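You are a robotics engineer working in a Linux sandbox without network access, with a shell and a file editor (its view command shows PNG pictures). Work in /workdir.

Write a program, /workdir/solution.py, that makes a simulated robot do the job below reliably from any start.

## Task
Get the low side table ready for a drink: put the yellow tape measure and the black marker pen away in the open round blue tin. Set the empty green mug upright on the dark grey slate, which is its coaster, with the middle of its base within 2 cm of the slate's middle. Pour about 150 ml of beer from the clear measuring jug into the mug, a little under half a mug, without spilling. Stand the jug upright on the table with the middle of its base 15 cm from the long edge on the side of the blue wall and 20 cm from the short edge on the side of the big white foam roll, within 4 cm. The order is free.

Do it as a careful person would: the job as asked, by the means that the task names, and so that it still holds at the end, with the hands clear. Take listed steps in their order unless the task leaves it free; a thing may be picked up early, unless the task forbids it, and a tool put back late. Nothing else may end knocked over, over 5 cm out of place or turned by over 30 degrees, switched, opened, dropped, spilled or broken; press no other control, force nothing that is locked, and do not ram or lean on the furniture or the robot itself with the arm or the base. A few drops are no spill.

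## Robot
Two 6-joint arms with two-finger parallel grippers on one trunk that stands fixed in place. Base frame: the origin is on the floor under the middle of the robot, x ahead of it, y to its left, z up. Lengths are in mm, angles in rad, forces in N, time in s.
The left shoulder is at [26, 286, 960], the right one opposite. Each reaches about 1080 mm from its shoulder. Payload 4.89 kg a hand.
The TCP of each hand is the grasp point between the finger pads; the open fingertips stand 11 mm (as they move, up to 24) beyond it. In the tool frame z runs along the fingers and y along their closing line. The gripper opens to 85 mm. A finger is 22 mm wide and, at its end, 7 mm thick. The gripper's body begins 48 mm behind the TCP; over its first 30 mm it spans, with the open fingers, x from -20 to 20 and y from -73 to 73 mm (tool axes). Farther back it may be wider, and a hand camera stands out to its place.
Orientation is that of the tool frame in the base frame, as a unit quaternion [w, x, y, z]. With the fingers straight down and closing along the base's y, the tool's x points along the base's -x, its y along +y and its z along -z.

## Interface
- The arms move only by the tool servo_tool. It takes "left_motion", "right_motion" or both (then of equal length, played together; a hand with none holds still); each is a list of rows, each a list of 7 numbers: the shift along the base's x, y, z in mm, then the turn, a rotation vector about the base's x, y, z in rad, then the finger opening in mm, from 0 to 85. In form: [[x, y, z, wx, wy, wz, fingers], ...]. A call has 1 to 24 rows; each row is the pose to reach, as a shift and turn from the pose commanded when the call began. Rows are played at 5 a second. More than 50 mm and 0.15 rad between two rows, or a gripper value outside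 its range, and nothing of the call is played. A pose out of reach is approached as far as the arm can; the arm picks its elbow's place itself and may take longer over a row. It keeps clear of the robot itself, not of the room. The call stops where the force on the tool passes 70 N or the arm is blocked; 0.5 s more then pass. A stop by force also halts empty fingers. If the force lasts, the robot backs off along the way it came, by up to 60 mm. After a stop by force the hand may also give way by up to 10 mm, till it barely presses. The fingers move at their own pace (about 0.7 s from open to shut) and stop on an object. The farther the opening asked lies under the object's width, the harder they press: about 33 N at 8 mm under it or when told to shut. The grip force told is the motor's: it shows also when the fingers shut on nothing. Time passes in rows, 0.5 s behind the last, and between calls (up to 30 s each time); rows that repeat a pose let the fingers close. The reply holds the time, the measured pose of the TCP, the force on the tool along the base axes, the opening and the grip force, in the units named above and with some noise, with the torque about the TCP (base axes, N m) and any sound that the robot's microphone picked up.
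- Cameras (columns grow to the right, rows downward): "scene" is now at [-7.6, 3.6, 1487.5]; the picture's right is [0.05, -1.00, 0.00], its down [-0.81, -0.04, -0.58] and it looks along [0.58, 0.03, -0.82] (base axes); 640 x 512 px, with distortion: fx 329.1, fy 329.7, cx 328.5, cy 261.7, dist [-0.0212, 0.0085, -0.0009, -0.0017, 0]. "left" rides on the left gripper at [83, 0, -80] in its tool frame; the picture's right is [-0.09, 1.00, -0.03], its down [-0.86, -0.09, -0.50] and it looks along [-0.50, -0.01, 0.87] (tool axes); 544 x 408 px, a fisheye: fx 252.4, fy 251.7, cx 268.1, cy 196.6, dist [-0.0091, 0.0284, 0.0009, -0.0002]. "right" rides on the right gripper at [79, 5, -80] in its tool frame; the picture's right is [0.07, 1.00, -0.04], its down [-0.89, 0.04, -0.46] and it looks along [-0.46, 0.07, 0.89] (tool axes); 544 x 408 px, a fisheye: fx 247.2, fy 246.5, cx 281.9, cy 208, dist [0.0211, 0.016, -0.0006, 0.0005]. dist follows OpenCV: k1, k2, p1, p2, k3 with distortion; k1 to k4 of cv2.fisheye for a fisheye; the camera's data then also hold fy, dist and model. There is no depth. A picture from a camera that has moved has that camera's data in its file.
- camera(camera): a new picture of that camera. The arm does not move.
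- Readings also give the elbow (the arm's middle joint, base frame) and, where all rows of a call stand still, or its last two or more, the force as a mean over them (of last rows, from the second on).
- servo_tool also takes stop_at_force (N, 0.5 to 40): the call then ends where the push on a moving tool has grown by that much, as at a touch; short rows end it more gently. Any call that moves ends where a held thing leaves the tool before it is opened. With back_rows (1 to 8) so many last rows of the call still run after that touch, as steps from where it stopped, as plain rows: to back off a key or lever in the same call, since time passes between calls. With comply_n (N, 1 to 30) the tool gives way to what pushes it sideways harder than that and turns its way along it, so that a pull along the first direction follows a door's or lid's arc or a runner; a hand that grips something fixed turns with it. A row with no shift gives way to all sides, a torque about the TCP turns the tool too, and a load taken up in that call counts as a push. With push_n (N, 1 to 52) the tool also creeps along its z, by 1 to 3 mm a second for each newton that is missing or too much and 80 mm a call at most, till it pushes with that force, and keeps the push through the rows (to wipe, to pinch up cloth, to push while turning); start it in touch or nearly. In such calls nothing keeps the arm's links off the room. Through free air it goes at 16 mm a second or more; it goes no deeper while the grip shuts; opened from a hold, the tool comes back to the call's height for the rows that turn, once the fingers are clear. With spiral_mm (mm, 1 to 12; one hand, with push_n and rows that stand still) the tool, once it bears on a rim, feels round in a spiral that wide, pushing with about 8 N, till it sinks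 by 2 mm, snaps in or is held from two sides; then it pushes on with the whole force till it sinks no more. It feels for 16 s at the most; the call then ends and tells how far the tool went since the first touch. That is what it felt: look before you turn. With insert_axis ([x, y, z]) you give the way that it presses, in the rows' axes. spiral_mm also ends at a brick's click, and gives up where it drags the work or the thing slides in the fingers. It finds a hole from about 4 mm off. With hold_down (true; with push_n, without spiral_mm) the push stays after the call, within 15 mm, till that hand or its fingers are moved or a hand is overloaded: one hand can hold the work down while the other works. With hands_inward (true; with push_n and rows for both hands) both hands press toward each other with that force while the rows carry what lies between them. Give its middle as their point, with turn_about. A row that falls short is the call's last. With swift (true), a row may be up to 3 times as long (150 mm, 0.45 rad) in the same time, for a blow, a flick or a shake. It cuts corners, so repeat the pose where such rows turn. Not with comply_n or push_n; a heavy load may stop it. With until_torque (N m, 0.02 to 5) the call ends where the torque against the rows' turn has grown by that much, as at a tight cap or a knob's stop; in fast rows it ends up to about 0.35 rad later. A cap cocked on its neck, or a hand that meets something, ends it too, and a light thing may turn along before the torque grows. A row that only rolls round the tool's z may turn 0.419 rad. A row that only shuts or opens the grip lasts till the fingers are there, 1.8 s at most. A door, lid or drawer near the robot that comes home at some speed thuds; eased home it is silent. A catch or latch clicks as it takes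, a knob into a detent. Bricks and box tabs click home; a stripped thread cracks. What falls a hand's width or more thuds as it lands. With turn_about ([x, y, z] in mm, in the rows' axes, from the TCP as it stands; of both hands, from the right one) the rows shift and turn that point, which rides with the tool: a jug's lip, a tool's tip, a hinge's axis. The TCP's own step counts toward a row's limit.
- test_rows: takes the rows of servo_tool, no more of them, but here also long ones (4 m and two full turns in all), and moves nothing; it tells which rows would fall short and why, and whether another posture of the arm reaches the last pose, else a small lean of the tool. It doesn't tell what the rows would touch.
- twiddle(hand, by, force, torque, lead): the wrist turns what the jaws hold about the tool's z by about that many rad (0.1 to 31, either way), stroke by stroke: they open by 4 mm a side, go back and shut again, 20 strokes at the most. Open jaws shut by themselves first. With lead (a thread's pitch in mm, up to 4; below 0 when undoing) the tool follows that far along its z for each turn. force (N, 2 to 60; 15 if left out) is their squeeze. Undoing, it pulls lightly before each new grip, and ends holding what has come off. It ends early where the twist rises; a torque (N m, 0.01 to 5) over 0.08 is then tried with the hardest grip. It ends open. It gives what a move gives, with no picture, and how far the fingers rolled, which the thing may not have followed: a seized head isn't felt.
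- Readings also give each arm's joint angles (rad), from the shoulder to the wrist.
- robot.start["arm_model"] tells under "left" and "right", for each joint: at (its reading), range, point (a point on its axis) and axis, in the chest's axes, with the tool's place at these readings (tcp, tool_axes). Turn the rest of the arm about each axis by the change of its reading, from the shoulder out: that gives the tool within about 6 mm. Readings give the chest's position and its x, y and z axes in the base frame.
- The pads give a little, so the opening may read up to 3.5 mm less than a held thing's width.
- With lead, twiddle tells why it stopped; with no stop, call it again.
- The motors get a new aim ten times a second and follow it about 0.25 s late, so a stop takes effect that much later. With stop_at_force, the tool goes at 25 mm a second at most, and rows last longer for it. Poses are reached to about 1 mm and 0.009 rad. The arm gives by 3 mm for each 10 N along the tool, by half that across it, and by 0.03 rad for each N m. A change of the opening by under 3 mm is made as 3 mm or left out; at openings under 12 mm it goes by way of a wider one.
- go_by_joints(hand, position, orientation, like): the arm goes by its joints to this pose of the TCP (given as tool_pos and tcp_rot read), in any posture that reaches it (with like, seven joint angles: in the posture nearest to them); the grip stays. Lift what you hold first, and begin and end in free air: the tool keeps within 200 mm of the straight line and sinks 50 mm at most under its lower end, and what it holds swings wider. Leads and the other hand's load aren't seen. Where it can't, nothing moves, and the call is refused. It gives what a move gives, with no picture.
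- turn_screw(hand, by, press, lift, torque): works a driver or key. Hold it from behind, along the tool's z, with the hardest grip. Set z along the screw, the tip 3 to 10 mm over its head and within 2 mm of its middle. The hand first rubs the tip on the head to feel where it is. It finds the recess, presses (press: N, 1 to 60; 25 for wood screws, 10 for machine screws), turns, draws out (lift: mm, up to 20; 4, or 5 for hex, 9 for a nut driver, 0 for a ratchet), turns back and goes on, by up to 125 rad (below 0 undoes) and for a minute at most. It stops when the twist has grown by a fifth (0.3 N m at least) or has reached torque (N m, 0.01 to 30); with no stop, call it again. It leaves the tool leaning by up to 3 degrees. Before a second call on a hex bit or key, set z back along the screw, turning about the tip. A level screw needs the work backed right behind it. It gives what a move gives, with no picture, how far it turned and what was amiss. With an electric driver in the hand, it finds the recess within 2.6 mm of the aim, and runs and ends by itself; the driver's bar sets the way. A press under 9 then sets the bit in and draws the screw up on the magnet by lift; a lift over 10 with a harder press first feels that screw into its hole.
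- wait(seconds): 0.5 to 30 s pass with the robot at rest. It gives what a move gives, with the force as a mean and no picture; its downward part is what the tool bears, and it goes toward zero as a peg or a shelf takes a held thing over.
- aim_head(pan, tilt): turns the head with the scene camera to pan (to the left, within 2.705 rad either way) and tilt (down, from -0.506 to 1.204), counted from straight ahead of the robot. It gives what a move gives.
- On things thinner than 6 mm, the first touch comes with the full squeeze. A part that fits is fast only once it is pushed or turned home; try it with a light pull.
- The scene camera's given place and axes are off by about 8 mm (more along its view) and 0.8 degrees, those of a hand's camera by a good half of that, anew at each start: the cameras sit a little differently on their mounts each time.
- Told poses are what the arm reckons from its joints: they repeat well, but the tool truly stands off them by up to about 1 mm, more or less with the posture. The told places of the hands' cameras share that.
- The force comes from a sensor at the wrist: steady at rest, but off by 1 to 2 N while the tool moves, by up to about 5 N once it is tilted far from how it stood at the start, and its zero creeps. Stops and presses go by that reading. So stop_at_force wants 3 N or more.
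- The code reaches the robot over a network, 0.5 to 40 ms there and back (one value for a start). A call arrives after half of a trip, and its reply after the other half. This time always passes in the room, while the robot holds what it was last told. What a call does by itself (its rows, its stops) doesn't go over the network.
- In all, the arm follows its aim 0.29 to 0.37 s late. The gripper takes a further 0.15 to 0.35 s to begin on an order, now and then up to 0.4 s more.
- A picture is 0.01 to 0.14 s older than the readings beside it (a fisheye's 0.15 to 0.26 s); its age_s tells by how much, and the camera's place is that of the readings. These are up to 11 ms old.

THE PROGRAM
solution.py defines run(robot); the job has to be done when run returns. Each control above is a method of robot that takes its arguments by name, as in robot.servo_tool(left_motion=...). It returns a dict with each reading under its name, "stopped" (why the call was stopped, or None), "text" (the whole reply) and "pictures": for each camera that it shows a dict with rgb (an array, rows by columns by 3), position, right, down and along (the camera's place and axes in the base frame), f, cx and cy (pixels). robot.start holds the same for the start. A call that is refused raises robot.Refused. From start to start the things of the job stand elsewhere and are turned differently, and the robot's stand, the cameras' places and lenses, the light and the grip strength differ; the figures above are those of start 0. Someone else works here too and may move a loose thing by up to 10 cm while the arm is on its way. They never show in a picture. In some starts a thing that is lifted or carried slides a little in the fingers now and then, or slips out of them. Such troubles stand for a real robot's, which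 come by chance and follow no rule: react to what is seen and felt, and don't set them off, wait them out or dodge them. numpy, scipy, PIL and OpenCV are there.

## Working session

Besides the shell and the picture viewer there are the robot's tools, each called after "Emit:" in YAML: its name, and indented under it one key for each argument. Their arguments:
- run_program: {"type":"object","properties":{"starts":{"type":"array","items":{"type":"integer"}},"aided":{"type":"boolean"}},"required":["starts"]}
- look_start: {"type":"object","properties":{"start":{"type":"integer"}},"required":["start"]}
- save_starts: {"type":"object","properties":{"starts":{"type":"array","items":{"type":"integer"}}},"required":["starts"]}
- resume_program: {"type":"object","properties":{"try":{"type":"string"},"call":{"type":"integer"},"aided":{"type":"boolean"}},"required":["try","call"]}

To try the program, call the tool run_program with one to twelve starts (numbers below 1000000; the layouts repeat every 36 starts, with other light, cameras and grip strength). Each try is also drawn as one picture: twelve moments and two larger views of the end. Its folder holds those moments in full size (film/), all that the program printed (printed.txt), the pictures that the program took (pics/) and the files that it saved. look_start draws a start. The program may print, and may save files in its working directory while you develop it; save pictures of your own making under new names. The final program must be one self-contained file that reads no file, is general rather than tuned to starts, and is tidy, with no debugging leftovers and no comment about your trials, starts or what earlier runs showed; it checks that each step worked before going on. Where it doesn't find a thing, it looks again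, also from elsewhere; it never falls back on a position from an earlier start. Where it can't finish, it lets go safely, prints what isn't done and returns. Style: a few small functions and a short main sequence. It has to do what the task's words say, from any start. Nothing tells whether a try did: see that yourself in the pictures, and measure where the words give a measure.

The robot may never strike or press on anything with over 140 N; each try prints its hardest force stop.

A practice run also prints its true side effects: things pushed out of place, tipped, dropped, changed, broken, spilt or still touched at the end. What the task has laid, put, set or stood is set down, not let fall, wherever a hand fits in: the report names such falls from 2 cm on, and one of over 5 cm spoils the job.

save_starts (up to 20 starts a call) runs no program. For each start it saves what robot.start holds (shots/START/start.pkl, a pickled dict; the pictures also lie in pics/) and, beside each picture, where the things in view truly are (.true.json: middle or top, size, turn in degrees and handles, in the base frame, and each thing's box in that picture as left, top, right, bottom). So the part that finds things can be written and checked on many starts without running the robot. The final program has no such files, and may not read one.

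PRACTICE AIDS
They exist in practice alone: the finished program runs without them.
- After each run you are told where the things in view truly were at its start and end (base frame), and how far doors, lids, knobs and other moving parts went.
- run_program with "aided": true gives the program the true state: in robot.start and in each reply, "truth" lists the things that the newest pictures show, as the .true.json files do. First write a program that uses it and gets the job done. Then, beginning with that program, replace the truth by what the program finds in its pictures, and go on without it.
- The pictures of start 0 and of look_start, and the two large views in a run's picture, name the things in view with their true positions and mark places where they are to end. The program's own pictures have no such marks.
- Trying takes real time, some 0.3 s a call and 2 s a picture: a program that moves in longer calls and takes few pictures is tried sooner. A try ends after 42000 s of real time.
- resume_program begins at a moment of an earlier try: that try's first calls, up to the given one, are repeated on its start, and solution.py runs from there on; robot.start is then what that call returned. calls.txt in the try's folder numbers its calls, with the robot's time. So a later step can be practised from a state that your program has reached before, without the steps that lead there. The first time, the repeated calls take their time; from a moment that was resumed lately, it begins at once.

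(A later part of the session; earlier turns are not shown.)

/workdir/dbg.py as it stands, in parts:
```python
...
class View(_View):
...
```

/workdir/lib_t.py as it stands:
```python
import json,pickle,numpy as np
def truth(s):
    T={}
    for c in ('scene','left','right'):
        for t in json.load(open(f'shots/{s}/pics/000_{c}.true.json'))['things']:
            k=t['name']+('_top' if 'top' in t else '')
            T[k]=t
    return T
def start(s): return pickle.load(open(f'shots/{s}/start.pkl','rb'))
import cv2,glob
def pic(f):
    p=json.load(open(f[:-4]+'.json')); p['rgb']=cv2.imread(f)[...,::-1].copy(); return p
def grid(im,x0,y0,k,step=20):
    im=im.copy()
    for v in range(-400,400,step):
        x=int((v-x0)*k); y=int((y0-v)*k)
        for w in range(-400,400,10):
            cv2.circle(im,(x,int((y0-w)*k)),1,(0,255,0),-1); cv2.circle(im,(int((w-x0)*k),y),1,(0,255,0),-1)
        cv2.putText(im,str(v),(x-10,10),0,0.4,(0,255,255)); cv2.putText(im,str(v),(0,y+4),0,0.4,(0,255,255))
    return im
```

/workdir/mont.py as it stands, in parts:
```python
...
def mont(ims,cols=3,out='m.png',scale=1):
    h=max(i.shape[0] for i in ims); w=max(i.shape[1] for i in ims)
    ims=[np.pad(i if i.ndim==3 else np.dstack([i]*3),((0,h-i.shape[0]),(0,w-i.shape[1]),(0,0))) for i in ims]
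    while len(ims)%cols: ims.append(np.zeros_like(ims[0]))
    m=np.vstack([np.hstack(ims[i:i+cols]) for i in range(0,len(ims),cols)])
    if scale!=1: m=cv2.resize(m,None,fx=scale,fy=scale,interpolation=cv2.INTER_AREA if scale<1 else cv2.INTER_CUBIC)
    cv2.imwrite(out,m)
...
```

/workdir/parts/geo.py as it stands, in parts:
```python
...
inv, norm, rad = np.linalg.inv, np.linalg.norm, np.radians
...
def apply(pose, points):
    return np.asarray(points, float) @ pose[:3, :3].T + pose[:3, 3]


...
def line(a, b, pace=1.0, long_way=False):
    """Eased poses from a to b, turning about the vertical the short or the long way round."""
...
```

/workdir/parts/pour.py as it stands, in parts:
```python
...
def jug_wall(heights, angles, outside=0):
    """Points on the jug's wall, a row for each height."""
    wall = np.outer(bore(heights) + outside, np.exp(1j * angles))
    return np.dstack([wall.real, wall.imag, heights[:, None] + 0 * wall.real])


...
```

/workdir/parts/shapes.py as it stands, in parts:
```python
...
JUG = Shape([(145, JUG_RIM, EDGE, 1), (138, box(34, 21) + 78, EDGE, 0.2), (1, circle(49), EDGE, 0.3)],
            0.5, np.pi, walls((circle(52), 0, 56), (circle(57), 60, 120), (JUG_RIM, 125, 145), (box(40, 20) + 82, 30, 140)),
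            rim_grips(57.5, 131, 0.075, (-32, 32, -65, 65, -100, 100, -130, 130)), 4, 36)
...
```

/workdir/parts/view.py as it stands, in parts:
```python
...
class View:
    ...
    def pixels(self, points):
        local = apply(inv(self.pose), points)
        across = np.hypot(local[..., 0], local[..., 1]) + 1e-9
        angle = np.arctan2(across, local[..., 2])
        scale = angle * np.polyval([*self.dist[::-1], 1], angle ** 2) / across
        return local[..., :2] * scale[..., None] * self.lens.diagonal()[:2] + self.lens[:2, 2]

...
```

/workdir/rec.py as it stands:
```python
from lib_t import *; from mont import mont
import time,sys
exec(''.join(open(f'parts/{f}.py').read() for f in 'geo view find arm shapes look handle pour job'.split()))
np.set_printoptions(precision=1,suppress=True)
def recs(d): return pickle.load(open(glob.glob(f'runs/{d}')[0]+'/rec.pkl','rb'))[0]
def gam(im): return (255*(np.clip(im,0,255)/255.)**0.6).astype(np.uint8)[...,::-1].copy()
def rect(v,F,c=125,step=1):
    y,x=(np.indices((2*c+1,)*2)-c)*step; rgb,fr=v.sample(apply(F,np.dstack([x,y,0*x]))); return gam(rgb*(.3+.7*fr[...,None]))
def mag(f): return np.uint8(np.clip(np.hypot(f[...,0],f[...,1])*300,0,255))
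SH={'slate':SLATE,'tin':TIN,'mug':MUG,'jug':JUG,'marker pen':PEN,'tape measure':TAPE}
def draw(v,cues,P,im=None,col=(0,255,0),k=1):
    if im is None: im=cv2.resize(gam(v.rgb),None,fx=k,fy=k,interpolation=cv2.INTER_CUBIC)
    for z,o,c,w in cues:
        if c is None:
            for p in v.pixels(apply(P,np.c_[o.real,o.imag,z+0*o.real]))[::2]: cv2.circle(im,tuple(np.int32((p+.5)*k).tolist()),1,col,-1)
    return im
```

Emit:
run_program:
  starts: [34,12,18,22,69,137]
  aided: true

```text
start 34: the program ran to its end; ended at 532 s after 340 calls; force stops 0; side effects: jug is still touched; picture: runs/016_start34/film.png
truly, at the start (base frame, mm): tape measure middle [479.0, 301.0, 482.0], turned -60.0 degrees; biscuit tin middle [817.0, 251.0, 487.0], turned 6.0 degrees; marker pen middle [610.0, -49.0, 453.0], turned 6.0 degrees; mug middle [698.0, 22.0, 492.0], turned 6.0 degrees; slate top [573.0, 164.0, 454.0], turned -92.0 degrees; measuring jug middle [869.0, -41.0, 517.0], turned 98.0 degrees; low side table top [755.0, 174.0, 445.0], turned 6.0 degrees; plastic strip coil middle [664.0, 395.0, 481.0], turned 11.0 degrees; dark cabinet left door middle [725.0, 715.0, 831.0], turned to 0.0 degrees (shut 0.0, open 100.0); torch button middle [491.0, 459.0, 482.0], slid to -0.0 (shut 0.0, open 2.0); orange torch middle [493.0, 452.0, 464.0], turned 104.0 degrees; tape measure lock middle [457.0, 340.0, 485.0], slid to 0.1 (shut 0.0, open 8.0); marker cap middle [618.0, -96.0, 453.0], turned 6.0 degrees; lid middle [876.0, 458.0, 461.0], turned 6.0 degrees; slate middle [573.0, 164.0, 449.0], turned -92.0 degrees
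truly, at the end (base frame, mm): tape measure middle [789.0, 251.0, 486.0], turned -91.0 degrees; biscuit tin middle [817.0, 251.0, 487.0], turned 6.0 degrees; marker pen middle [835.0, 259.0, 457.0], turned 7.0 degrees; mug middle [557.0, 162.0, 501.0], turned -174.0 degrees; slate top [573.0, 164.0, 454.0], turned -92.0 degrees; measuring jug middle [870.0, -42.0, 517.0], turned 98.0 degrees; low side table top [755.0, 174.0, 445.0], turned 6.0 degrees; lot sticker middle [1006.0, -124.0, 445.0], turned 6.0 degrees; marker cap middle [843.0, 211.0, 457.0], turned 7.0 degrees; slate middle [573.0, 164.0, 449.0], turned -92.0 degrees; tool case lid middle [749.0, -70.0, 217.0], turned to -0.0 degrees (shut 0.0, open 105.0)
truly, parts that move: dark cabinet left door turns from 0 (shut) to 100 (open) degrees: 0 at the start, 0 to 0 on the way, 0 at the end; torch button slides from 0 (shut) to 2 (open) mm: -0 at the start, -0 to -0 on the way, -0 at the end; tape measure lock slides from 0 (shut) to 8 (open) mm: 0.1 at the start, 0.1 to 0.1 on the way, 0.1 at the end; tool case lid turns from 0 (shut) to 105 (open) degrees: -0 at the start, -0 to -0 on the way, -0 at the end; dark cabinet right door turns from 0 (shut) to 100 (open) degrees: 0 at the start, 0 to 0 on the way, 0 at the end; measuring tape slides from 0 (shut) to 204 (open) mm: -0 at the start, -0 to -0 on the way, -0 at the end; kitchen spray trigger turns from 0 (shut) to 19 (open) degrees: -0 at the start, -0 to -0 on the way, -0 at the end
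48.6 locate 370 tape measure 1.12 [475.8 308.1 447.5] [-7.8  0.8  2.5 -1.2]
112.4 PICK mug left lean 0 w 6.3; 130.6 SET [0.3 0.2 0.8] w 6.3
216.2 PICK marker pen left lean 0 w 14.7; 230.5 SET [-0.2  0.2  0.1] w 14.7
298.9 PICK tape measure left lean 0 w 38.0; 312.7 SET [-0.   0.2  0.6] w 38.0
level 48.25 level 48.75 ml 345 dz 0.0
415.2 PICK jug right lean 4 w 3.1; pour_beer: the jug did not come down at its place
pour_beer: the jug did not come down at its place
pour_beer: the jug did not come down at its place
pour_beer: the jug did not come down at its place
stand_jug_aside: the jug did not come down at its place
stand_jug_aside: the jug did not come down at its place
stand_jug_aside: the jug did not come down at its place
stand_jug_aside: the jug did not come down at its place
put_pen_away: the jug did not come down at its place
put_pen_away: the jug did not come down at its place
put_pen_away: the jug did not come down at its place
put_pen_away: the jug did not come down at its place
put_tape_away: the jug did not come down at its place
put_tape_away: the jug did not come down at its place
put_tape_away: the jug did not come down at its place
put_tape_away: the jug did not come down at its place
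set_mug_on_slate: the jug did not come down at its place
set_mug_on_slate: the jug did not come down at its place
set_mug_on_slate: the jug did not come down at its place
set_mug_on_slate: the jug did not come down at its place
make_way: the jug did not come down at its place
make_way: the jug did not come down at its place
make_way: the jug did not come down at its place
make_way: the jug did not come down at its place
NOT DONE: set mug on slate
NOT DONE: put pen away
NOT DONE: put tape away
NOT DONE: pour beer
NOT DONE: stand jug aside
NOT DONE: make way

start 12: the program ran to its end; ended at 766 s after 468 calls; force stops 0; side effects: jug is still touched; picture: runs/016_start12/film.png
truly, at the start (base frame, mm): tape measure middle [636.0, 220.0, 474.0], turned 179.0 degrees; biscuit tin middle [800.0, 125.0, 479.0], turned -3.0 degrees; marker pen middle [548.0, -138.0, 445.0], turned -3.0 degrees; mug middle [684.0, -269.0, 484.0], turned -3.0 degrees; slate top [550.0, 87.0, 446.0], turned 169.0 degrees; measuring jug middle [763.0, -77.0, 509.0], turned 18.0 degrees; low side table top [727.0, 59.0, 437.0], turned -3.0 degrees; dark cabinet left door middle [783.0, 598.0, 824.0], turned to 0.0 degrees (shut 0.0, open 100.0); tape measure lock middle [681.0, 219.0, 477.0], slid to 0.1 (shut 0.0, open 8.0); plastic strip coil middle [677.0, 309.0, 477.0], turned 48.0 degrees; torch button middle [520.0, 355.0, 474.0], slid to -0.0 (shut 0.0, open 2.0); packing foam roll middle [512.0, -592.0, 438.0], turned -3.0 degrees; marker cap middle [548.0, -186.0, 446.0], turned -3.0 degrees; orange torch middle [524.0, 349.0, 457.0], turned 122.0 degrees
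truly, at the end (base frame, mm): tape measure middle [774.0, 130.0, 478.0], turned 90.0 degrees; biscuit tin middle [800.0, 125.0, 479.0], turned -3.0 degrees; mug middle [535.0, 87.0, 493.0], turned -178.0 degrees; slate top [550.0, 87.0, 446.0], turned 169.0 degrees; measuring jug middle [764.0, -68.0, 509.0], turned 21.0 degrees; low side table top [727.0, 59.0, 437.0], turned -3.0 degrees; tape measure lock middle [774.0, 86.0, 481.0], slid to 0.1 (shut 0.0, open 8.0); marker cap middle [819.0, 82.0, 449.0], turned -1.0 degrees; lot sticker middle [926.0, -275.0, 437.0], turned -3.0 degrees; slate middle [550.0, 87.0, 441.0], turned 169.0 degrees; lid middle [891.0, 320.0, 454.0], turned -3.0 degrees; plastic strip coil middle [677.0, 309.0, 477.0], turned 48.0 degrees
truly, parts that move: dark cabinet left door turns from 0 (shut) to 100 (open) degrees: 0 at the start, 0 to 0 on the way, 0 at the end; tape measure lock slides from 0 (shut) to 8 (open) mm: 0.1 at the start, 0.1 to 0.1 on the way, 0.1 at the end; torch button slides from 0 (shut) to 2 (open) mm: -0 at the start, -0 to -0 on the way, -0 at the end; kitchen spray trigger turns from 0 (shut) to 19 (open) degrees: -0 at the start, -0 to -0 on the way, -0 at the end; dark cabinet right door turns from 0 (shut) to 100 (open) degrees: 0 at the start, 0 to 0 on the way, 0 at the end; measuring tape slides from 0 (shut) to 204 (open) mm: -0 at the start, -0 to -0 on the way, -0 at the end
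119.9 PICK mug right lean 0 w 6.4; 147.1 SET [ 0.2 -0.3  1.7] w 6.0
240.5 PICK marker pen left lean 0 w 14.8; 258.5 SET [-0.6 -0.4  0.4] w 14.8
323.3 PICK tape measure left lean 0 w 38.0; 339.9 SET [ 0.8  0.4 10. ] w 38.0
level 50.0 level 49.0 ml 353 dz -0.7
440.3 PICK jug right lean 4 w 3.6; 450.6 TIP 52.2 67.3 side -75
450.6 slide [0. 0. 0.] [ 0.  0. -0.] tilt 0.1 0
pour_beer: the jug's scale is not to be seen
464.2 SET [-0.   0.1  0.4] w 3.6
level 48.5 level 49.0 ml 347 dz 0.7
547.9 PICK jug right lean 4 w 3.6; 558.4 TIP 52.4 67.3 side -75
558.4 slide [ 0.2 -5.8  2. ] [-0.2 -0.7  1.9] tilt 1.1 0
562.8 slide [ 0.7 -2.3  5.7] [-2.3  2.9  2. ] tilt 49.6 49
566.6 slide [ 0. -0.  0.] [-0.  0. -0.] tilt 64.1 63
pour_beer: the jug's scale is not to be seen
582.8 SET [-1.2 -0.2  6. ] w 3.2
level 40.0 level 41.25 ml 282 dz 0.0
663.6 PICK jug right lean 4 w 4.0; 673.9 TIP 55.4 67.3 side -75
673.9 slide [-1.1 -9.5 -6.1] [ 1.6 -0.9  1.4] tilt 1.9 0
677.9 slide [-0. -0.  0.] [0. 0. 0.] tilt 55.2 52
pour_beer: the jug's scale is not to be seen
pour_beer: the jug did not come down at its place
stand_jug_aside: the jug did not come down at its place
stand_jug_aside: the jug did not come down at its place
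stand_jug_aside: the jug did not come down at its place
stand_jug_aside: the jug did not come down at its place
put_pen_away: the jug did not come down at its place
put_pen_away: the jug did not come down at its place
put_pen_away: the jug did not come down at its place
put_pen_away: the jug did not come down at its place
put_tape_away: the jug did not come down at its place
put_tape_away: the jug did not come down at its place
put_tape_away: the jug did not come down at its place
put_tape_away: the jug did not come down at its place
set_mug_on_slate: the jug did not come down at its place
set_mug_on_slate: the jug did not come down at its place
set_mug_on_slate: the jug did not come down at its place
set_mug_on_slate: the jug did not come down at its place
make_way: the jug did not come down at its place
make_way: the jug did not come down at its place
make_way: the jug did not come down at its place
make_way: the jug did not come down at its place
NOT DONE: set mug on slate
NOT DONE: put pen away
NOT DONE: put tape away
NOT DONE: pour beer
NOT DONE: stand jug aside
NOT DONE: make way

start 18: the program ran to its end; ended at 731 s after 449 calls; force stops 0; side effects: none; picture: runs/016_start18/film.png
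truly, at the start (base frame, mm): tape measure middle [652.0, 120.0, 483.0], turned -19.0 degrees; biscuit tin middle [846.0, 29.0, 489.0], turned -4.0 degrees; marker pen middle [591.0, -230.0, 454.0], turned -4.0 degrees; mug middle [776.0, -349.0, 494.0], turned -4.0 degrees; slate top [562.0, -35.0, 455.0], turned 30.0 degrees; measuring jug middle [970.0, -224.0, 519.0], turned 68.0 degrees; low side table top [772.0, -36.0, 446.0], turned -4.0 degrees; tape measure lock middle [610.0, 134.0, 486.0], slid to 0.1 (shut 0.0, open 8.0); plastic strip coil middle [731.0, 211.0, 485.0], turned 37.0 degrees; slate middle [562.0, -35.0, 451.0], turned 30.0 degrees; orange torch middle [572.0, 261.0, 466.0], turned 67.0 degrees; packing foam roll middle [548.0, -684.0, 451.0], turned -4.0 degrees
truly, at the end (base frame, mm): tape measure middle [877.0, 48.0, 487.0], turned 101.0 degrees; biscuit tin middle [847.0, 29.0, 489.0], turned -4.0 degrees; marker pen middle [832.0, 34.0, 458.0], turned -2.0 degrees; mug middle [547.0, -35.0, 503.0], turned 179.0 degrees; measuring jug middle [899.0, -215.0, 519.0], turned -46.0 degrees; low side table top [772.0, -36.0, 446.0], turned -4.0 degrees
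truly, parts that move: tape measure lock slides from 0 (shut) to 8 (open) mm: 0.1 at the start, 0.1 to 0.3 on the way, 0.3 at the end; dark cabinet left door turns from 0 (shut) to 100 (open) degrees: 0 at the start, 0 to 0 on the way, 0 at the end; torch button slides from 0 (shut) to 2 (open) mm: -0 at the start, -0 to -0 on the way, -0 at the end; tool case lid turns from 0 (shut) to 105 (open) degrees: -0 at the start, -0 to -0 on the way, -0 at the end; kitchen spray trigger turns from 0 (shut) to 19 (open) degrees: -0 at the start, -0 to -0 on the way, -0 at the end; measuring tape slides from 0 (shut) to 204 (open) mm: -0 at the start, -0 to -0 on the way, -0 at the end; receiver carton flap turns from 0 (shut) to 150 (open) degrees: 17.3 at the start, 17.3 to 17.3 on the way, 17.3 at the end; dark cabinet right door turns from 0 (shut) to 100 (open) degrees: 0 at the start, 0 to 0 on the way, 0 at the end
set_mug_on_slate: the mug has been moved
151.4 PICK mug right lean 0 w 6.4; 174.6 SET [-0.1  0.1  1. ] w 6.4
253.1 PICK marker pen left lean 0 w 14.8; 267.0 SET [-0.1 -0.2  0.5] w 14.8
331.6 PICK tape measure left lean 0 w 37.9; 351.1 SET [ 0.6  0.2 -1.9] w 37.9
380.4 locate 130 tape measure 1.34 [884.7  44.9 448. ] [-4.5 -6.9 -2.   0.2]
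level 48.25 level 49.5 ml 348 dz 0.0
457.4 PICK jug right lean 4 w 5.2; 479.8 SET [-0.4 -0.4  0.9] w 5.2
513.3 PICK jug right lean 4 w 3.6; 518.2 TIP 52.4 67.5 side -15
518.2 slide [ 0.2  0.9 -1.1] [-0.  -0.3 -0.4] tilt 0.4 0
522.1 slide [ 0.4  0.2 -0.1] [-0.6  0.2 -0.1] tilt 51.9 52
526.0 slide [0.6 0.4 1.6] [-0.5  0.9 -0. ] tilt 63.8 63
531.8 slide [-0.   0.1 -0.6] [-0.7 -0.2  0.1] tilt 1.2 1
538.2 SET [ 0.5  0.3 -0.9] w 3.6
level 33.0 level 33.75 ml 225 dz 0.0
577.5 PICK jug right lean 4 w 3.6; 582.9 TIP 59.0 68.4 side -15
582.9 slide [ 0.6  1.  -0. ] [-0.   0.  -0.4] tilt 0.3 0
586.8 slide [0.2 0.2 0.3] [-0.7  0.6  0. ] tilt 57.6 57
589.3 slide [0.4 0.1 0.1] [-0.   0.3  0. ] tilt 65.4 65
595.2 slide [0.3 0.7 0.4] [-0.6 -0.   0. ] tilt 0.6 1
601.7 SET [-0.1  0.4 -0.4] w 3.6
level 27.5 level 29.0 ml 186 dz 0.0
697.3 locate 130 tape measure 1.34 [883.9  43.8 448. ] [-5.5 -5.9 -2.   0.2]
done: set mug on slate
done: put pen away
done: put tape away
done: pour beer
done: stand jug aside
done: make way

start 22: the program ran to its end; ended at 597 s after 353 calls; force stops 0; side effects: none; picture: runs/016_start22/film.png
truly, at the start (base frame, mm): tape measure middle [498.0, 187.0, 477.0], turned 86.0 degrees; biscuit tin middle [871.0, 75.0, 483.0], turned 93.0 degrees; marker pen middle [569.0, -177.0, 448.0], turned 1.0 degrees; mug middle [668.0, -292.0, 488.0], turned 1.0 degrees; slate top [581.0, 57.0, 449.0], turned -152.0 degrees; measuring jug middle [781.0, -169.0, 513.0], turned 1.0 degrees; low side table top [735.0, 30.0, 440.0], turned 1.0 degrees; plastic strip coil middle [611.0, 271.0, 481.0], turned -38.0 degrees; tape measure lock middle [494.0, 143.0, 480.0], slid to 0.1 (shut 0.0, open 8.0); slate middle [581.0, 57.0, 445.0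], turned -152.0 degrees; marker cap middle [572.0, -225.0, 449.0], turned 1.0 degrees; measuring tape middle [497.0, 174.0, 446.0], slid to -0.0 (shut 0.0, open 204.0); torch button middle [512.0, 336.0, 478.0], slid to -0.0 (shut 0.0, open 2.0); orange torch middle [513.0, 329.0, 460.0], turned 99.0 degrees; packing foam roll middle [562.0, -633.0, 453.0], turned 1.0 degrees; lid middle [882.0, 302.0, 457.0], turned 1.0 degrees
truly, at the end (base frame, mm): tape measure middle [891.0, 100.0, 481.0], turned 85.0 degrees; biscuit tin middle [871.0, 75.0, 483.0], turned 93.0 degrees; marker pen middle [848.0, 77.0, 452.0], turned 2.0 degrees; mug middle [563.0, 56.0, 497.0], turned -179.0 degrees; slate top [581.0, 57.0, 449.0], turned -152.0 degrees; measuring jug middle [883.0, -131.0, 513.0], turned 0.0 degrees; low side table top [735.0, 30.0, 440.0], turned 1.0 degrees
truly, parts that move: tape measure lock slides from 0 (shut) to 8 (open) mm: 0.1 at the start, 0.1 to 0.1 on the way, 0.1 at the end; measuring tape slides from 0 (shut) to 204 (open) mm: -0 at the start, -0 to -0 on the way, -0 at the end; torch button slides from 0 (shut) to 2 (open) mm: -0 at the start, -0 to -0 on the way, -0 at the end; dark cabinet left door turns from 0 (shut) to 100 (open) degrees: 0 at the start, 0 to 0 on the way, 0 at the end; tool case lid turns from 0 (shut) to 105 (open) degrees: -0 at the start, -0 to -0 on the way, -0 at the end; kitchen spray trigger turns from 0 (shut) to 19 (open) degrees: -0 at the start, -0 to -0 on the way, -0 at the end; dark cabinet right door turns from 0 (shut) to 100 (open) degrees: 0 at the start, 0 to 0 on the way, 0 at the end
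114.0 PICK mug right lean 0 w 6.3; 142.9 SET [-0.2 -0.1  0.9] w 6.3
226.3 PICK marker pen left lean 0 w 14.7; 241.1 SET [0.2 0.1 0.4] w 14.7
314.1 PICK tape measure left lean 0 w 38.1; 329.2 SET [-0.8  0.2  0.5] w 38.1
level 48.5 level 49.75 ml 350 dz 0.7
429.6 PICK jug right lean 4 w 3.9; 434.7 TIP 52.3 67.4 side -25
434.7 slide [-0.4  2.   2.6] [ 0.1  0.7 -0.6] tilt 1.3 1
438.9 slide [0.6 1.3 0.3] [-0.7  0.5 -0.2] tilt 51.4 51
443.0 slide [ 0.  -1.1  2.1] [-0.   0.8  0.7] tilt 64.1 64
449.2 slide [ 0.1  0.1 -0.7] [-0.8 -0.2  0. ] tilt 0.9 2
460.1 SET [1.1 0.9 2.2] w 3.6
level 30.0 level 32.0 ml 207 dz 0.0
done: set mug on slate
done: put pen away
done: put tape away
done: pour beer
done: stand jug aside
done: make way

start 69: the program ran to its end; ended at 563 s after 352 calls; force stops 0; side effects: none; picture: runs/016_start69/film.png
truly, at the start (base frame, mm): tape measure middle [601.0, 70.0, 485.0], turned -50.0 degrees; biscuit tin middle [949.0, -32.0, 490.0], turned 171.0 degrees; marker pen middle [573.0, -253.0, 456.0], turned -6.0 degrees; mug middle [627.0, -380.0, 495.0], turned -6.0 degrees; slate top [608.0, -122.0, 457.0], turned -1.0 degrees; measuring jug middle [784.0, -270.0, 520.0], turned -6.0 degrees; low side table top [761.0, -66.0, 448.0], turned -6.0 degrees; tape measure lock middle [573.0, 104.0, 488.0], slid to 0.1 (shut 0.0, open 8.0); plastic strip coil middle [699.0, 153.0, 484.0], turned -29.0 degrees; torch button middle [571.0, 222.0, 485.0], slid to -0.0 (shut 0.0, open 2.0); slate middle [608.0, -122.0, 452.0], turned -1.0 degrees; orange torch middle [567.0, 216.0, 467.0], turned 61.0 degrees; marker cap middle [570.0, -301.0, 456.0], turned -6.0 degrees
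truly, at the end (base frame, mm): tape measure middle [933.0, -71.0, 489.0], turned -142.0 degrees; biscuit tin middle [949.0, -32.0, 490.0], turned 171.0 degrees; marker pen middle [921.0, -29.0, 460.0], turned -65.0 degrees; mug middle [589.0, -121.0, 504.0], turned 176.0 degrees; slate top [608.0, -122.0, 457.0], turned -1.0 degrees; measuring jug middle [888.0, -241.0, 520.0], turned -6.0 degrees; low side table top [761.0, -66.0, 448.0], turned -6.0 degrees
truly, parts that move: tape measure lock slides from 0 (shut) to 8 (open) mm: 0.1 at the start, 0.1 to 0.3 on the way, 0.3 at the end; torch button slides from 0 (shut) to 2 (open) mm: -0 at the start, -0 to -0 on the way, -0 at the end; dark cabinet left door turns from 0 (shut) to 100 (open) degrees: 0 at the start, 0 to 0 on the way, 0 at the end; tool case lid turns from 0 (shut) to 105 (open) degrees: -0 at the start, -0 to -0 on the way, -0 at the end; measuring tape slides from 0 (shut) to 204 (open) mm: -0 at the start, -0 to -0 on the way, -0 at the end; receiver carton flap turns from 0 (shut) to 150 (open) degrees: 15.9 at the start, 15.9 to 15.9 on the way, 15.9 at the end; kitchen spray trigger turns from 0 (shut) to 19 (open) degrees: -0 at the start, -0 to -0 on the way, -0 at the end
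113.3 PICK mug right lean 0 w 6.5; 131.8 SET [ 0.1 -0.   0.9] w 6.5
206.0 PICK marker pen right lean 0 w 14.8; 221.5 SET [-0.9 -0.2 -1.4] w 14.8
302.3 PICK tape measure right lean 0 w 38.0; 320.2 SET [ 0.  -0.4 -1.7] w 38.0
level 48.5 level 49.5 ml 349 dz 0.7
416.9 PICK jug right lean 4 w 3.6; 421.2 TIP 52.3 67.5 side -15
421.2 slide [-0.4  0.3  1.4] [-0.1  0.2  0.1] tilt 0.5 0
425.2 slide [0.  0.6 0. ] [-0.3  0.1 -0.1] tilt 52.2 52
429.2 slide [0.  0.1 0.4] [-0.   0.2 -0.1] tilt 64.5 64
435.3 slide [-0.2 -0.3  0.3] [-0.3 -0.   0.2] tilt 0.4 1
441.1 SET [-0.1 -0.1  1.6] w 3.6
level 32.5 level 31.5 ml 214 dz 0.0
done: set mug on slate
done: put pen away
done: put tape away
done: pour beer
done: stand jug aside
done: make way

start 137: the program ran to its end; ended at 1094 s after 598 calls; force stops 0; side effects: none; picture: runs/016_start137/film.png
truly, at the start (base frame, mm): tape measure middle [636.0, 230.0, 481.0], turned -156.0 degrees; biscuit tin middle [837.0, 210.0, 486.0], turned 5.0 degrees; marker pen middle [624.0, -85.0, 452.0], turned 5.0 degrees; mug middle [632.0, -204.0, 491.0], turned 5.0 degrees; slate top [587.0, 83.0, 453.0], turned 178.0 degrees; measuring jug middle [832.0, -56.0, 516.0], turned 114.0 degrees; low side table top [773.0, 134.0, 444.0], turned 5.0 degrees; marker cap middle [630.0, -133.0, 452.0], turned 5.0 degrees; packing foam roll middle [650.0, -541.0, 435.0], turned 5.0 degrees; plastic strip coil middle [701.0, 397.0, 480.0], turned 19.0 degrees
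truly, at the end (base frame, mm): tape measure middle [811.0, 218.0, 485.0], turned 83.0 degrees; biscuit tin middle [837.0, 210.0, 486.0], turned 5.0 degrees; mug middle [570.0, 81.0, 500.0], turned -172.0 degrees; slate top [587.0, 83.0, 453.0], turned 178.0 degrees; measuring jug middle [903.0, -23.0, 516.0], turned -147.0 degrees; low side table top [773.0, 134.0, 444.0], turned 5.0 degrees
truly, parts that move: torch button slides from 0 (shut) to 2 (open) mm: -0 at the start, -0 to -0 on the way, -0 at the end; tape measure lock slides from 0 (shut) to 8 (open) mm: 0.1 at the start, 0.1 to 0.1 on the way, 0.1 at the end; tool case lid turns from 0 (shut) to 105 (open) degrees: -0 at the start, -0 to -0 on the way, -0 at the end; dark cabinet left door turns from 0 (shut) to 100 (open) degrees: 0 at the start, 0 to 0 on the way, 0 at the end; dark cabinet right door turns from 0 (shut) to 100 (open) degrees: 0 at the start, 0 to 0 on the way, 0 at the end; measuring tape slides from 0 (shut) to 204 (open) mm: -0 at the start, -0 to -0 on the way, -0 at the end; kitchen spray trigger turns from 0 (shut) to 19 (open) degrees: -0 at the start, -0 to -0 on the way, -0 at the end
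127.2 PICK mug right lean 0 w 6.4; 145.9 SET [ 0.1 -0.5  0.8] w 6.4
241.2 PICK marker pen left lean 0 w 14.8;    stop 244.2 stopped in row 10 (left hand): the held thing left the tool; the commanded pose is now the measured one
put_pen_away: the marker pen has left the fingers
303.0 PICK marker pen left lean 0 w 14.8; 318.0 SET [0.2 0.5 0.3] w 14.8
386.2 PICK tape measure left lean 0 w 37.9; 405.0 SET [ 0.6 -0.4  7. ] w 37.9
level 48.75 level 51.75 ml 359 dz 0.7
512.1 PICK jug right lean 4 w 4.1; 524.2 TIP 51.9 66.9 side -15
524.2 slide [ 0.  0. -0.] [-0. -0. -0.] tilt 0.2 0
pour_beer: the jug's scale is not to be seen
539.7 SET [-0.3 -0.2  3.7] w 2.8
level 49.25 level 51.0 ml 358 dz 0.7
631.7 PICK jug right lean 4 w 4.3; 644.4 TIP 52.0 66.9 side -15
644.4 slide [0. 0. 0.] [ 0.  0. -0.] tilt 0.2 0
pour_beer: the jug's scale is not to be seen
662.1 SET [0.6 0.5 0.3] w 4.3
level 48.25 level 51.5 ml 356 dz 0.7
754.0 PICK jug right lean 4 w 4.1; 766.4 TIP 52.0 66.9 side -15
766.4 slide [ 0. -0. -0.] [ 0. -0.  0.] tilt 0.3 1
pour_beer: the jug's scale is not to be seen
783.9 SET [0.9 0.2 0.2] w 4.1
level 48.5 level 50.5 ml 353 dz 1.4
876.4 PICK jug right lean 4 w 4.1; 890.7 TIP 52.2 66.9 side -15
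890.7 slide [ 0. -0.  0.] [ 0. -0. -0.] tilt 0.2 0
pour_beer: the jug's scale is not to be seen
908.5 SET [ 0.7 -0.5  0.5] w 4.1
952.8 PICK jug right lean 4 w 4.1; 981.8 SET [ 0.3 -0.3  1. ] w 3.2
done: set mug on slate
done: put pen away
done: put tape away
NOT DONE: pour beer
done: stand jug aside
done: make way
```

```bash
cd /workdir && awk '$2>408 && $2<470' runs/016_start34/calls.txt | paste - - - -; cat > t.py <<'P'
from rec import *
ims=[]
for s in (12,137):
    R=recs(f'016_start{s}')
    for r in R:
        if r[0]=='study' or (r[0]=='confirm' and r[1]=='jug' and r[2][0][2]<80):
            v=View(*r[2][0]); im=draw(v,JUG.cues,r[3])[60:380,220:]; cv2.putText(im,str(s)+r[0],(10,20),0,.6,(0,255,255),2); ims.append(im)
mont(ims[:15],5)
P
python3 t.py
```

```text
238 410.7 s servo_tool	239 411.7 s wait	240 411.8 s camera	241 415.2 s servo_tool
242 416.5 s servo_tool	243 422.0 s servo_tool	244 428.3 s servo_tool	245 433.5 s servo_tool
246 434.6 s servo_tool	247 435.4 s servo_tool	248 436.4 s servo_tool	249 441.8 s servo_tool
250 447.2 s servo_tool	251 452.5 s servo_tool	252 453.6 s servo_tool	253 454.4 s servo_tool
254 455.2 s servo_tool	255 456.1 s servo_tool	256 457.1 s servo_tool	257 457.9 s servo_tool
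258 458.8 s servo_tool	259 459.6 s servo_tool	260 460.7 s servo_tool	261 461.5 s servo_tool
262 462.3 s servo_tool	263 463.1 s servo_tool	264 464.2 s servo_tool	265 465.0 s servo_tool
266 465.8 s servo_tool	267 466.6 s servo_tool	268 467.7 s servo_tool	269 468.5 s servo_tool
270 469.3 s servo_tool			
```

View /workdir/m.png

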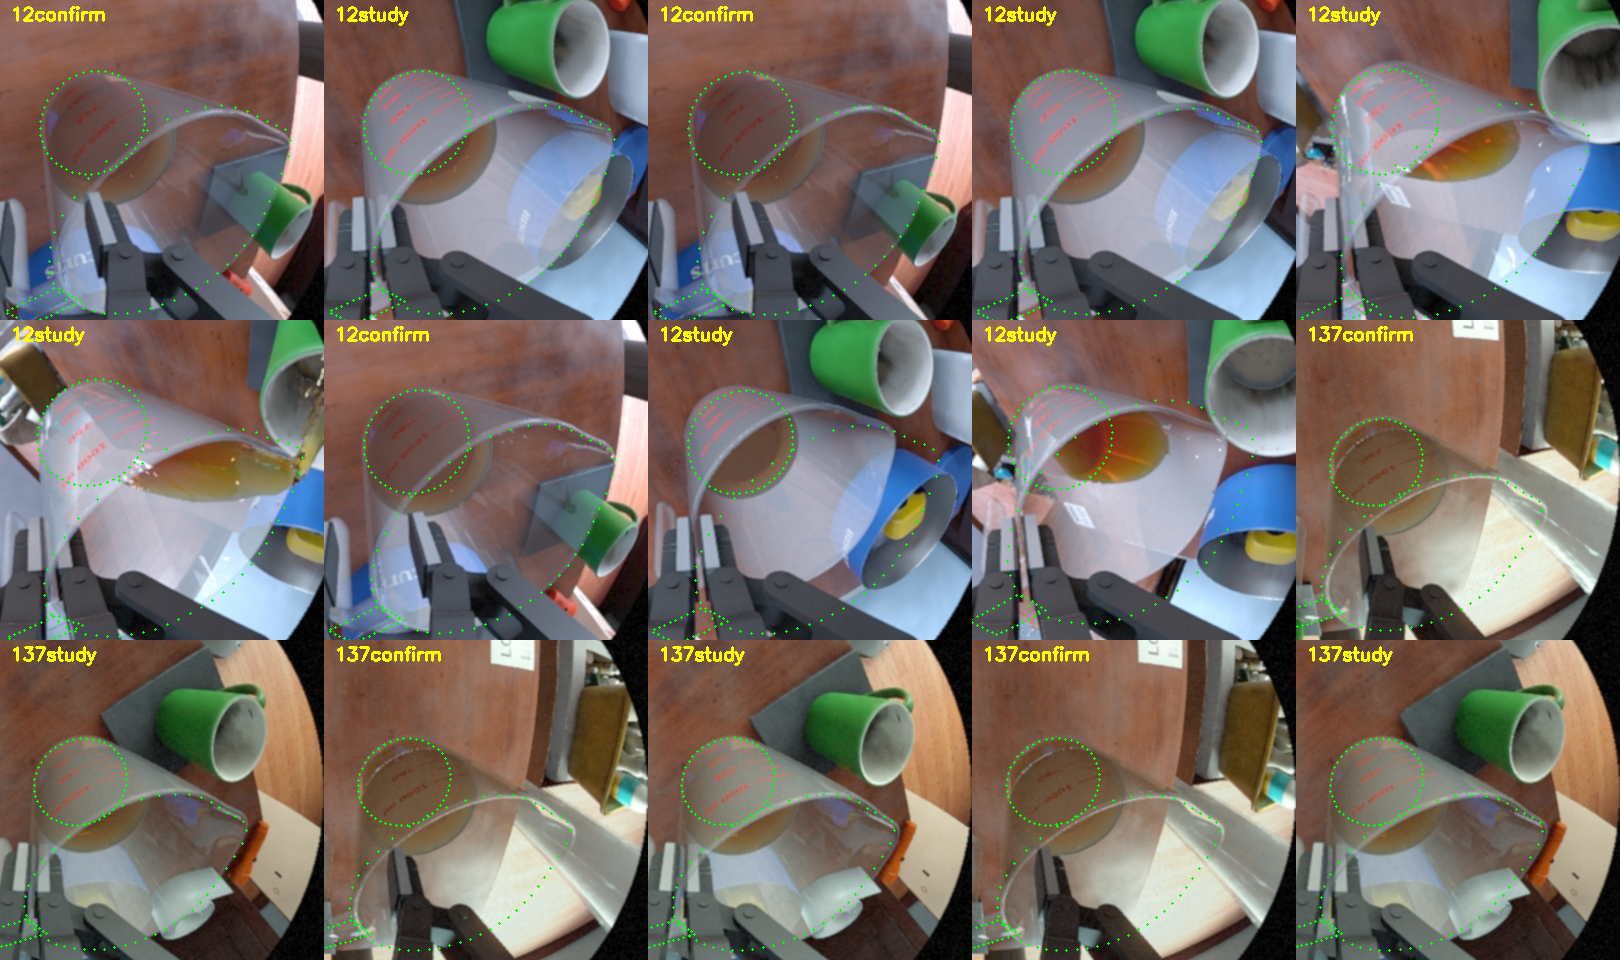

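View /workdir/runs/016_start34/film.png

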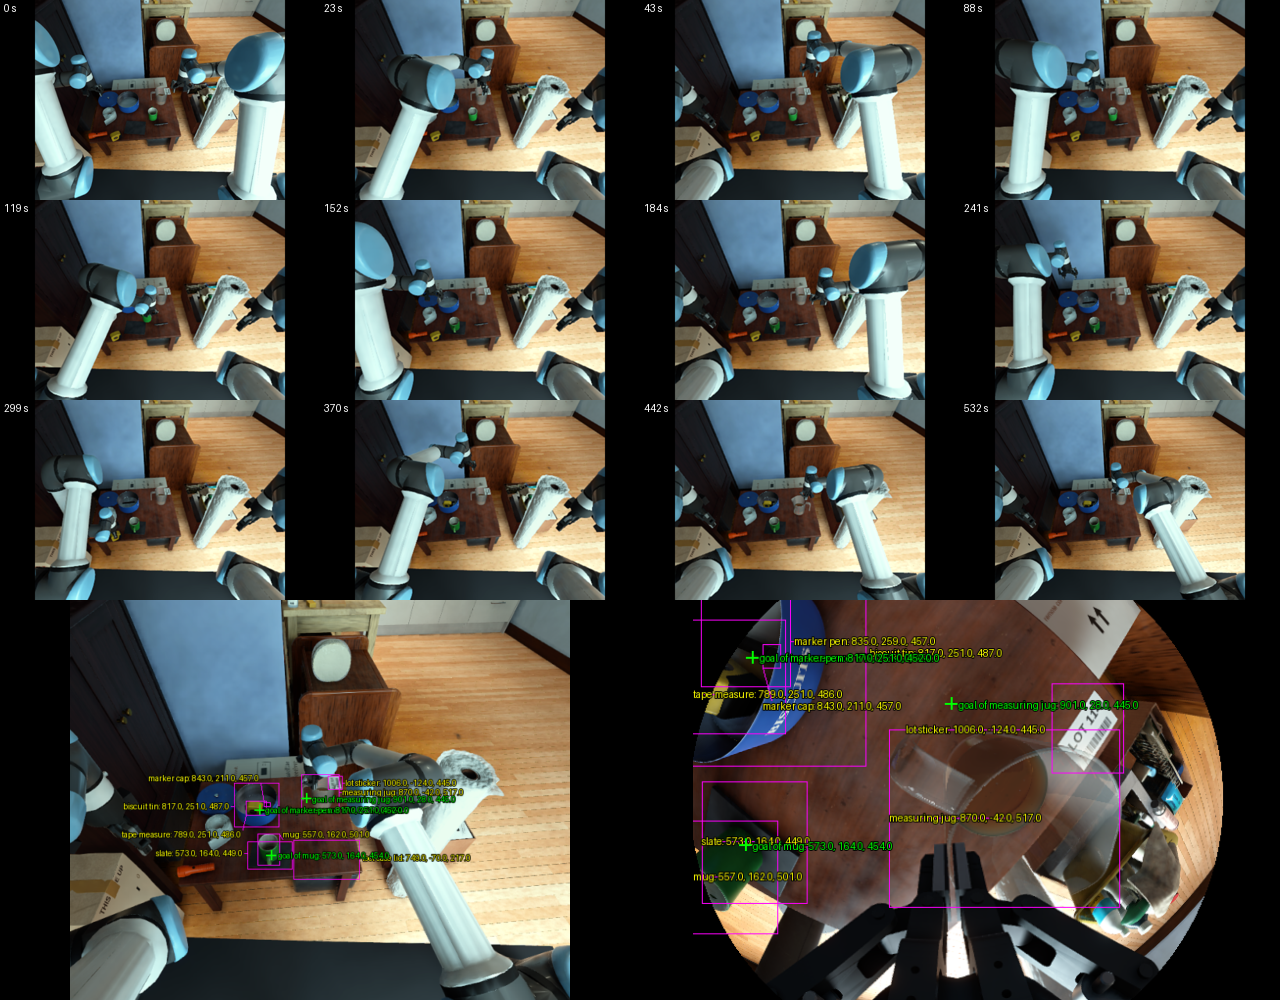

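```bash
cd /workdir && cat > t.py <<'P'
from rec import *
print({tuple(truth(n)['measuring jug']['size']) for n in range(40)},{tuple(truth(n)['mug']['size']) for n in range(40)})
H=np.arange(150,0,-.25); A=np.arange(-130,-50,.25)
W=jug_wall(H,rad(A),2); acc=[]
for d in sorted(glob.glob('runs/01[56]*')):
    R=recs(d[5:])
    for i,r in enumerate(R):
        if r[0]=='confirm' and r[1]=='jug' and r[2][0][2]<80 and any(q[0]=='study' for q in R[i:i+3]):
            v=View(*r[2][0]); rr,g,b=cv2.split(v.rgb+4); f=np.log(rr/g); f=f-cv2.GaussianBlur(f,(0,0),3)
            m=cv2.remap(f,np.float32(v.pixels(apply(r[3],W))),None,cv2.INTER_LINEAR); acc.append(np.uint8(np.clip(128+m*900,0,255)))
print(len(acc)); m=np.uint8(np.clip((np.mean(acc,0)-128)*2+128,0,255)); m=np.dstack([m]*3)
for z in range(10,150,10): cv2.line(m,(0,600-4*z),(8,600-4*z),(0,0,255)); cv2.putText(m,str(z),(9,604-4*z),0,.4,(0,255,255))
for a in range(-120,-50,10): cv2.line(m,((a+130)*4,0),((a+130)*4,30),(0,0,255)); cv2.putText(m,str(-a),((a+130)*4-10,42),0,.4,(0,255,255))
mont([m]+acc[::4],5)
P
python3 t.py
```

```text
{(173.0, 120.0, 145.0)} {(116.0, 78.0, 95.0)}
17
```

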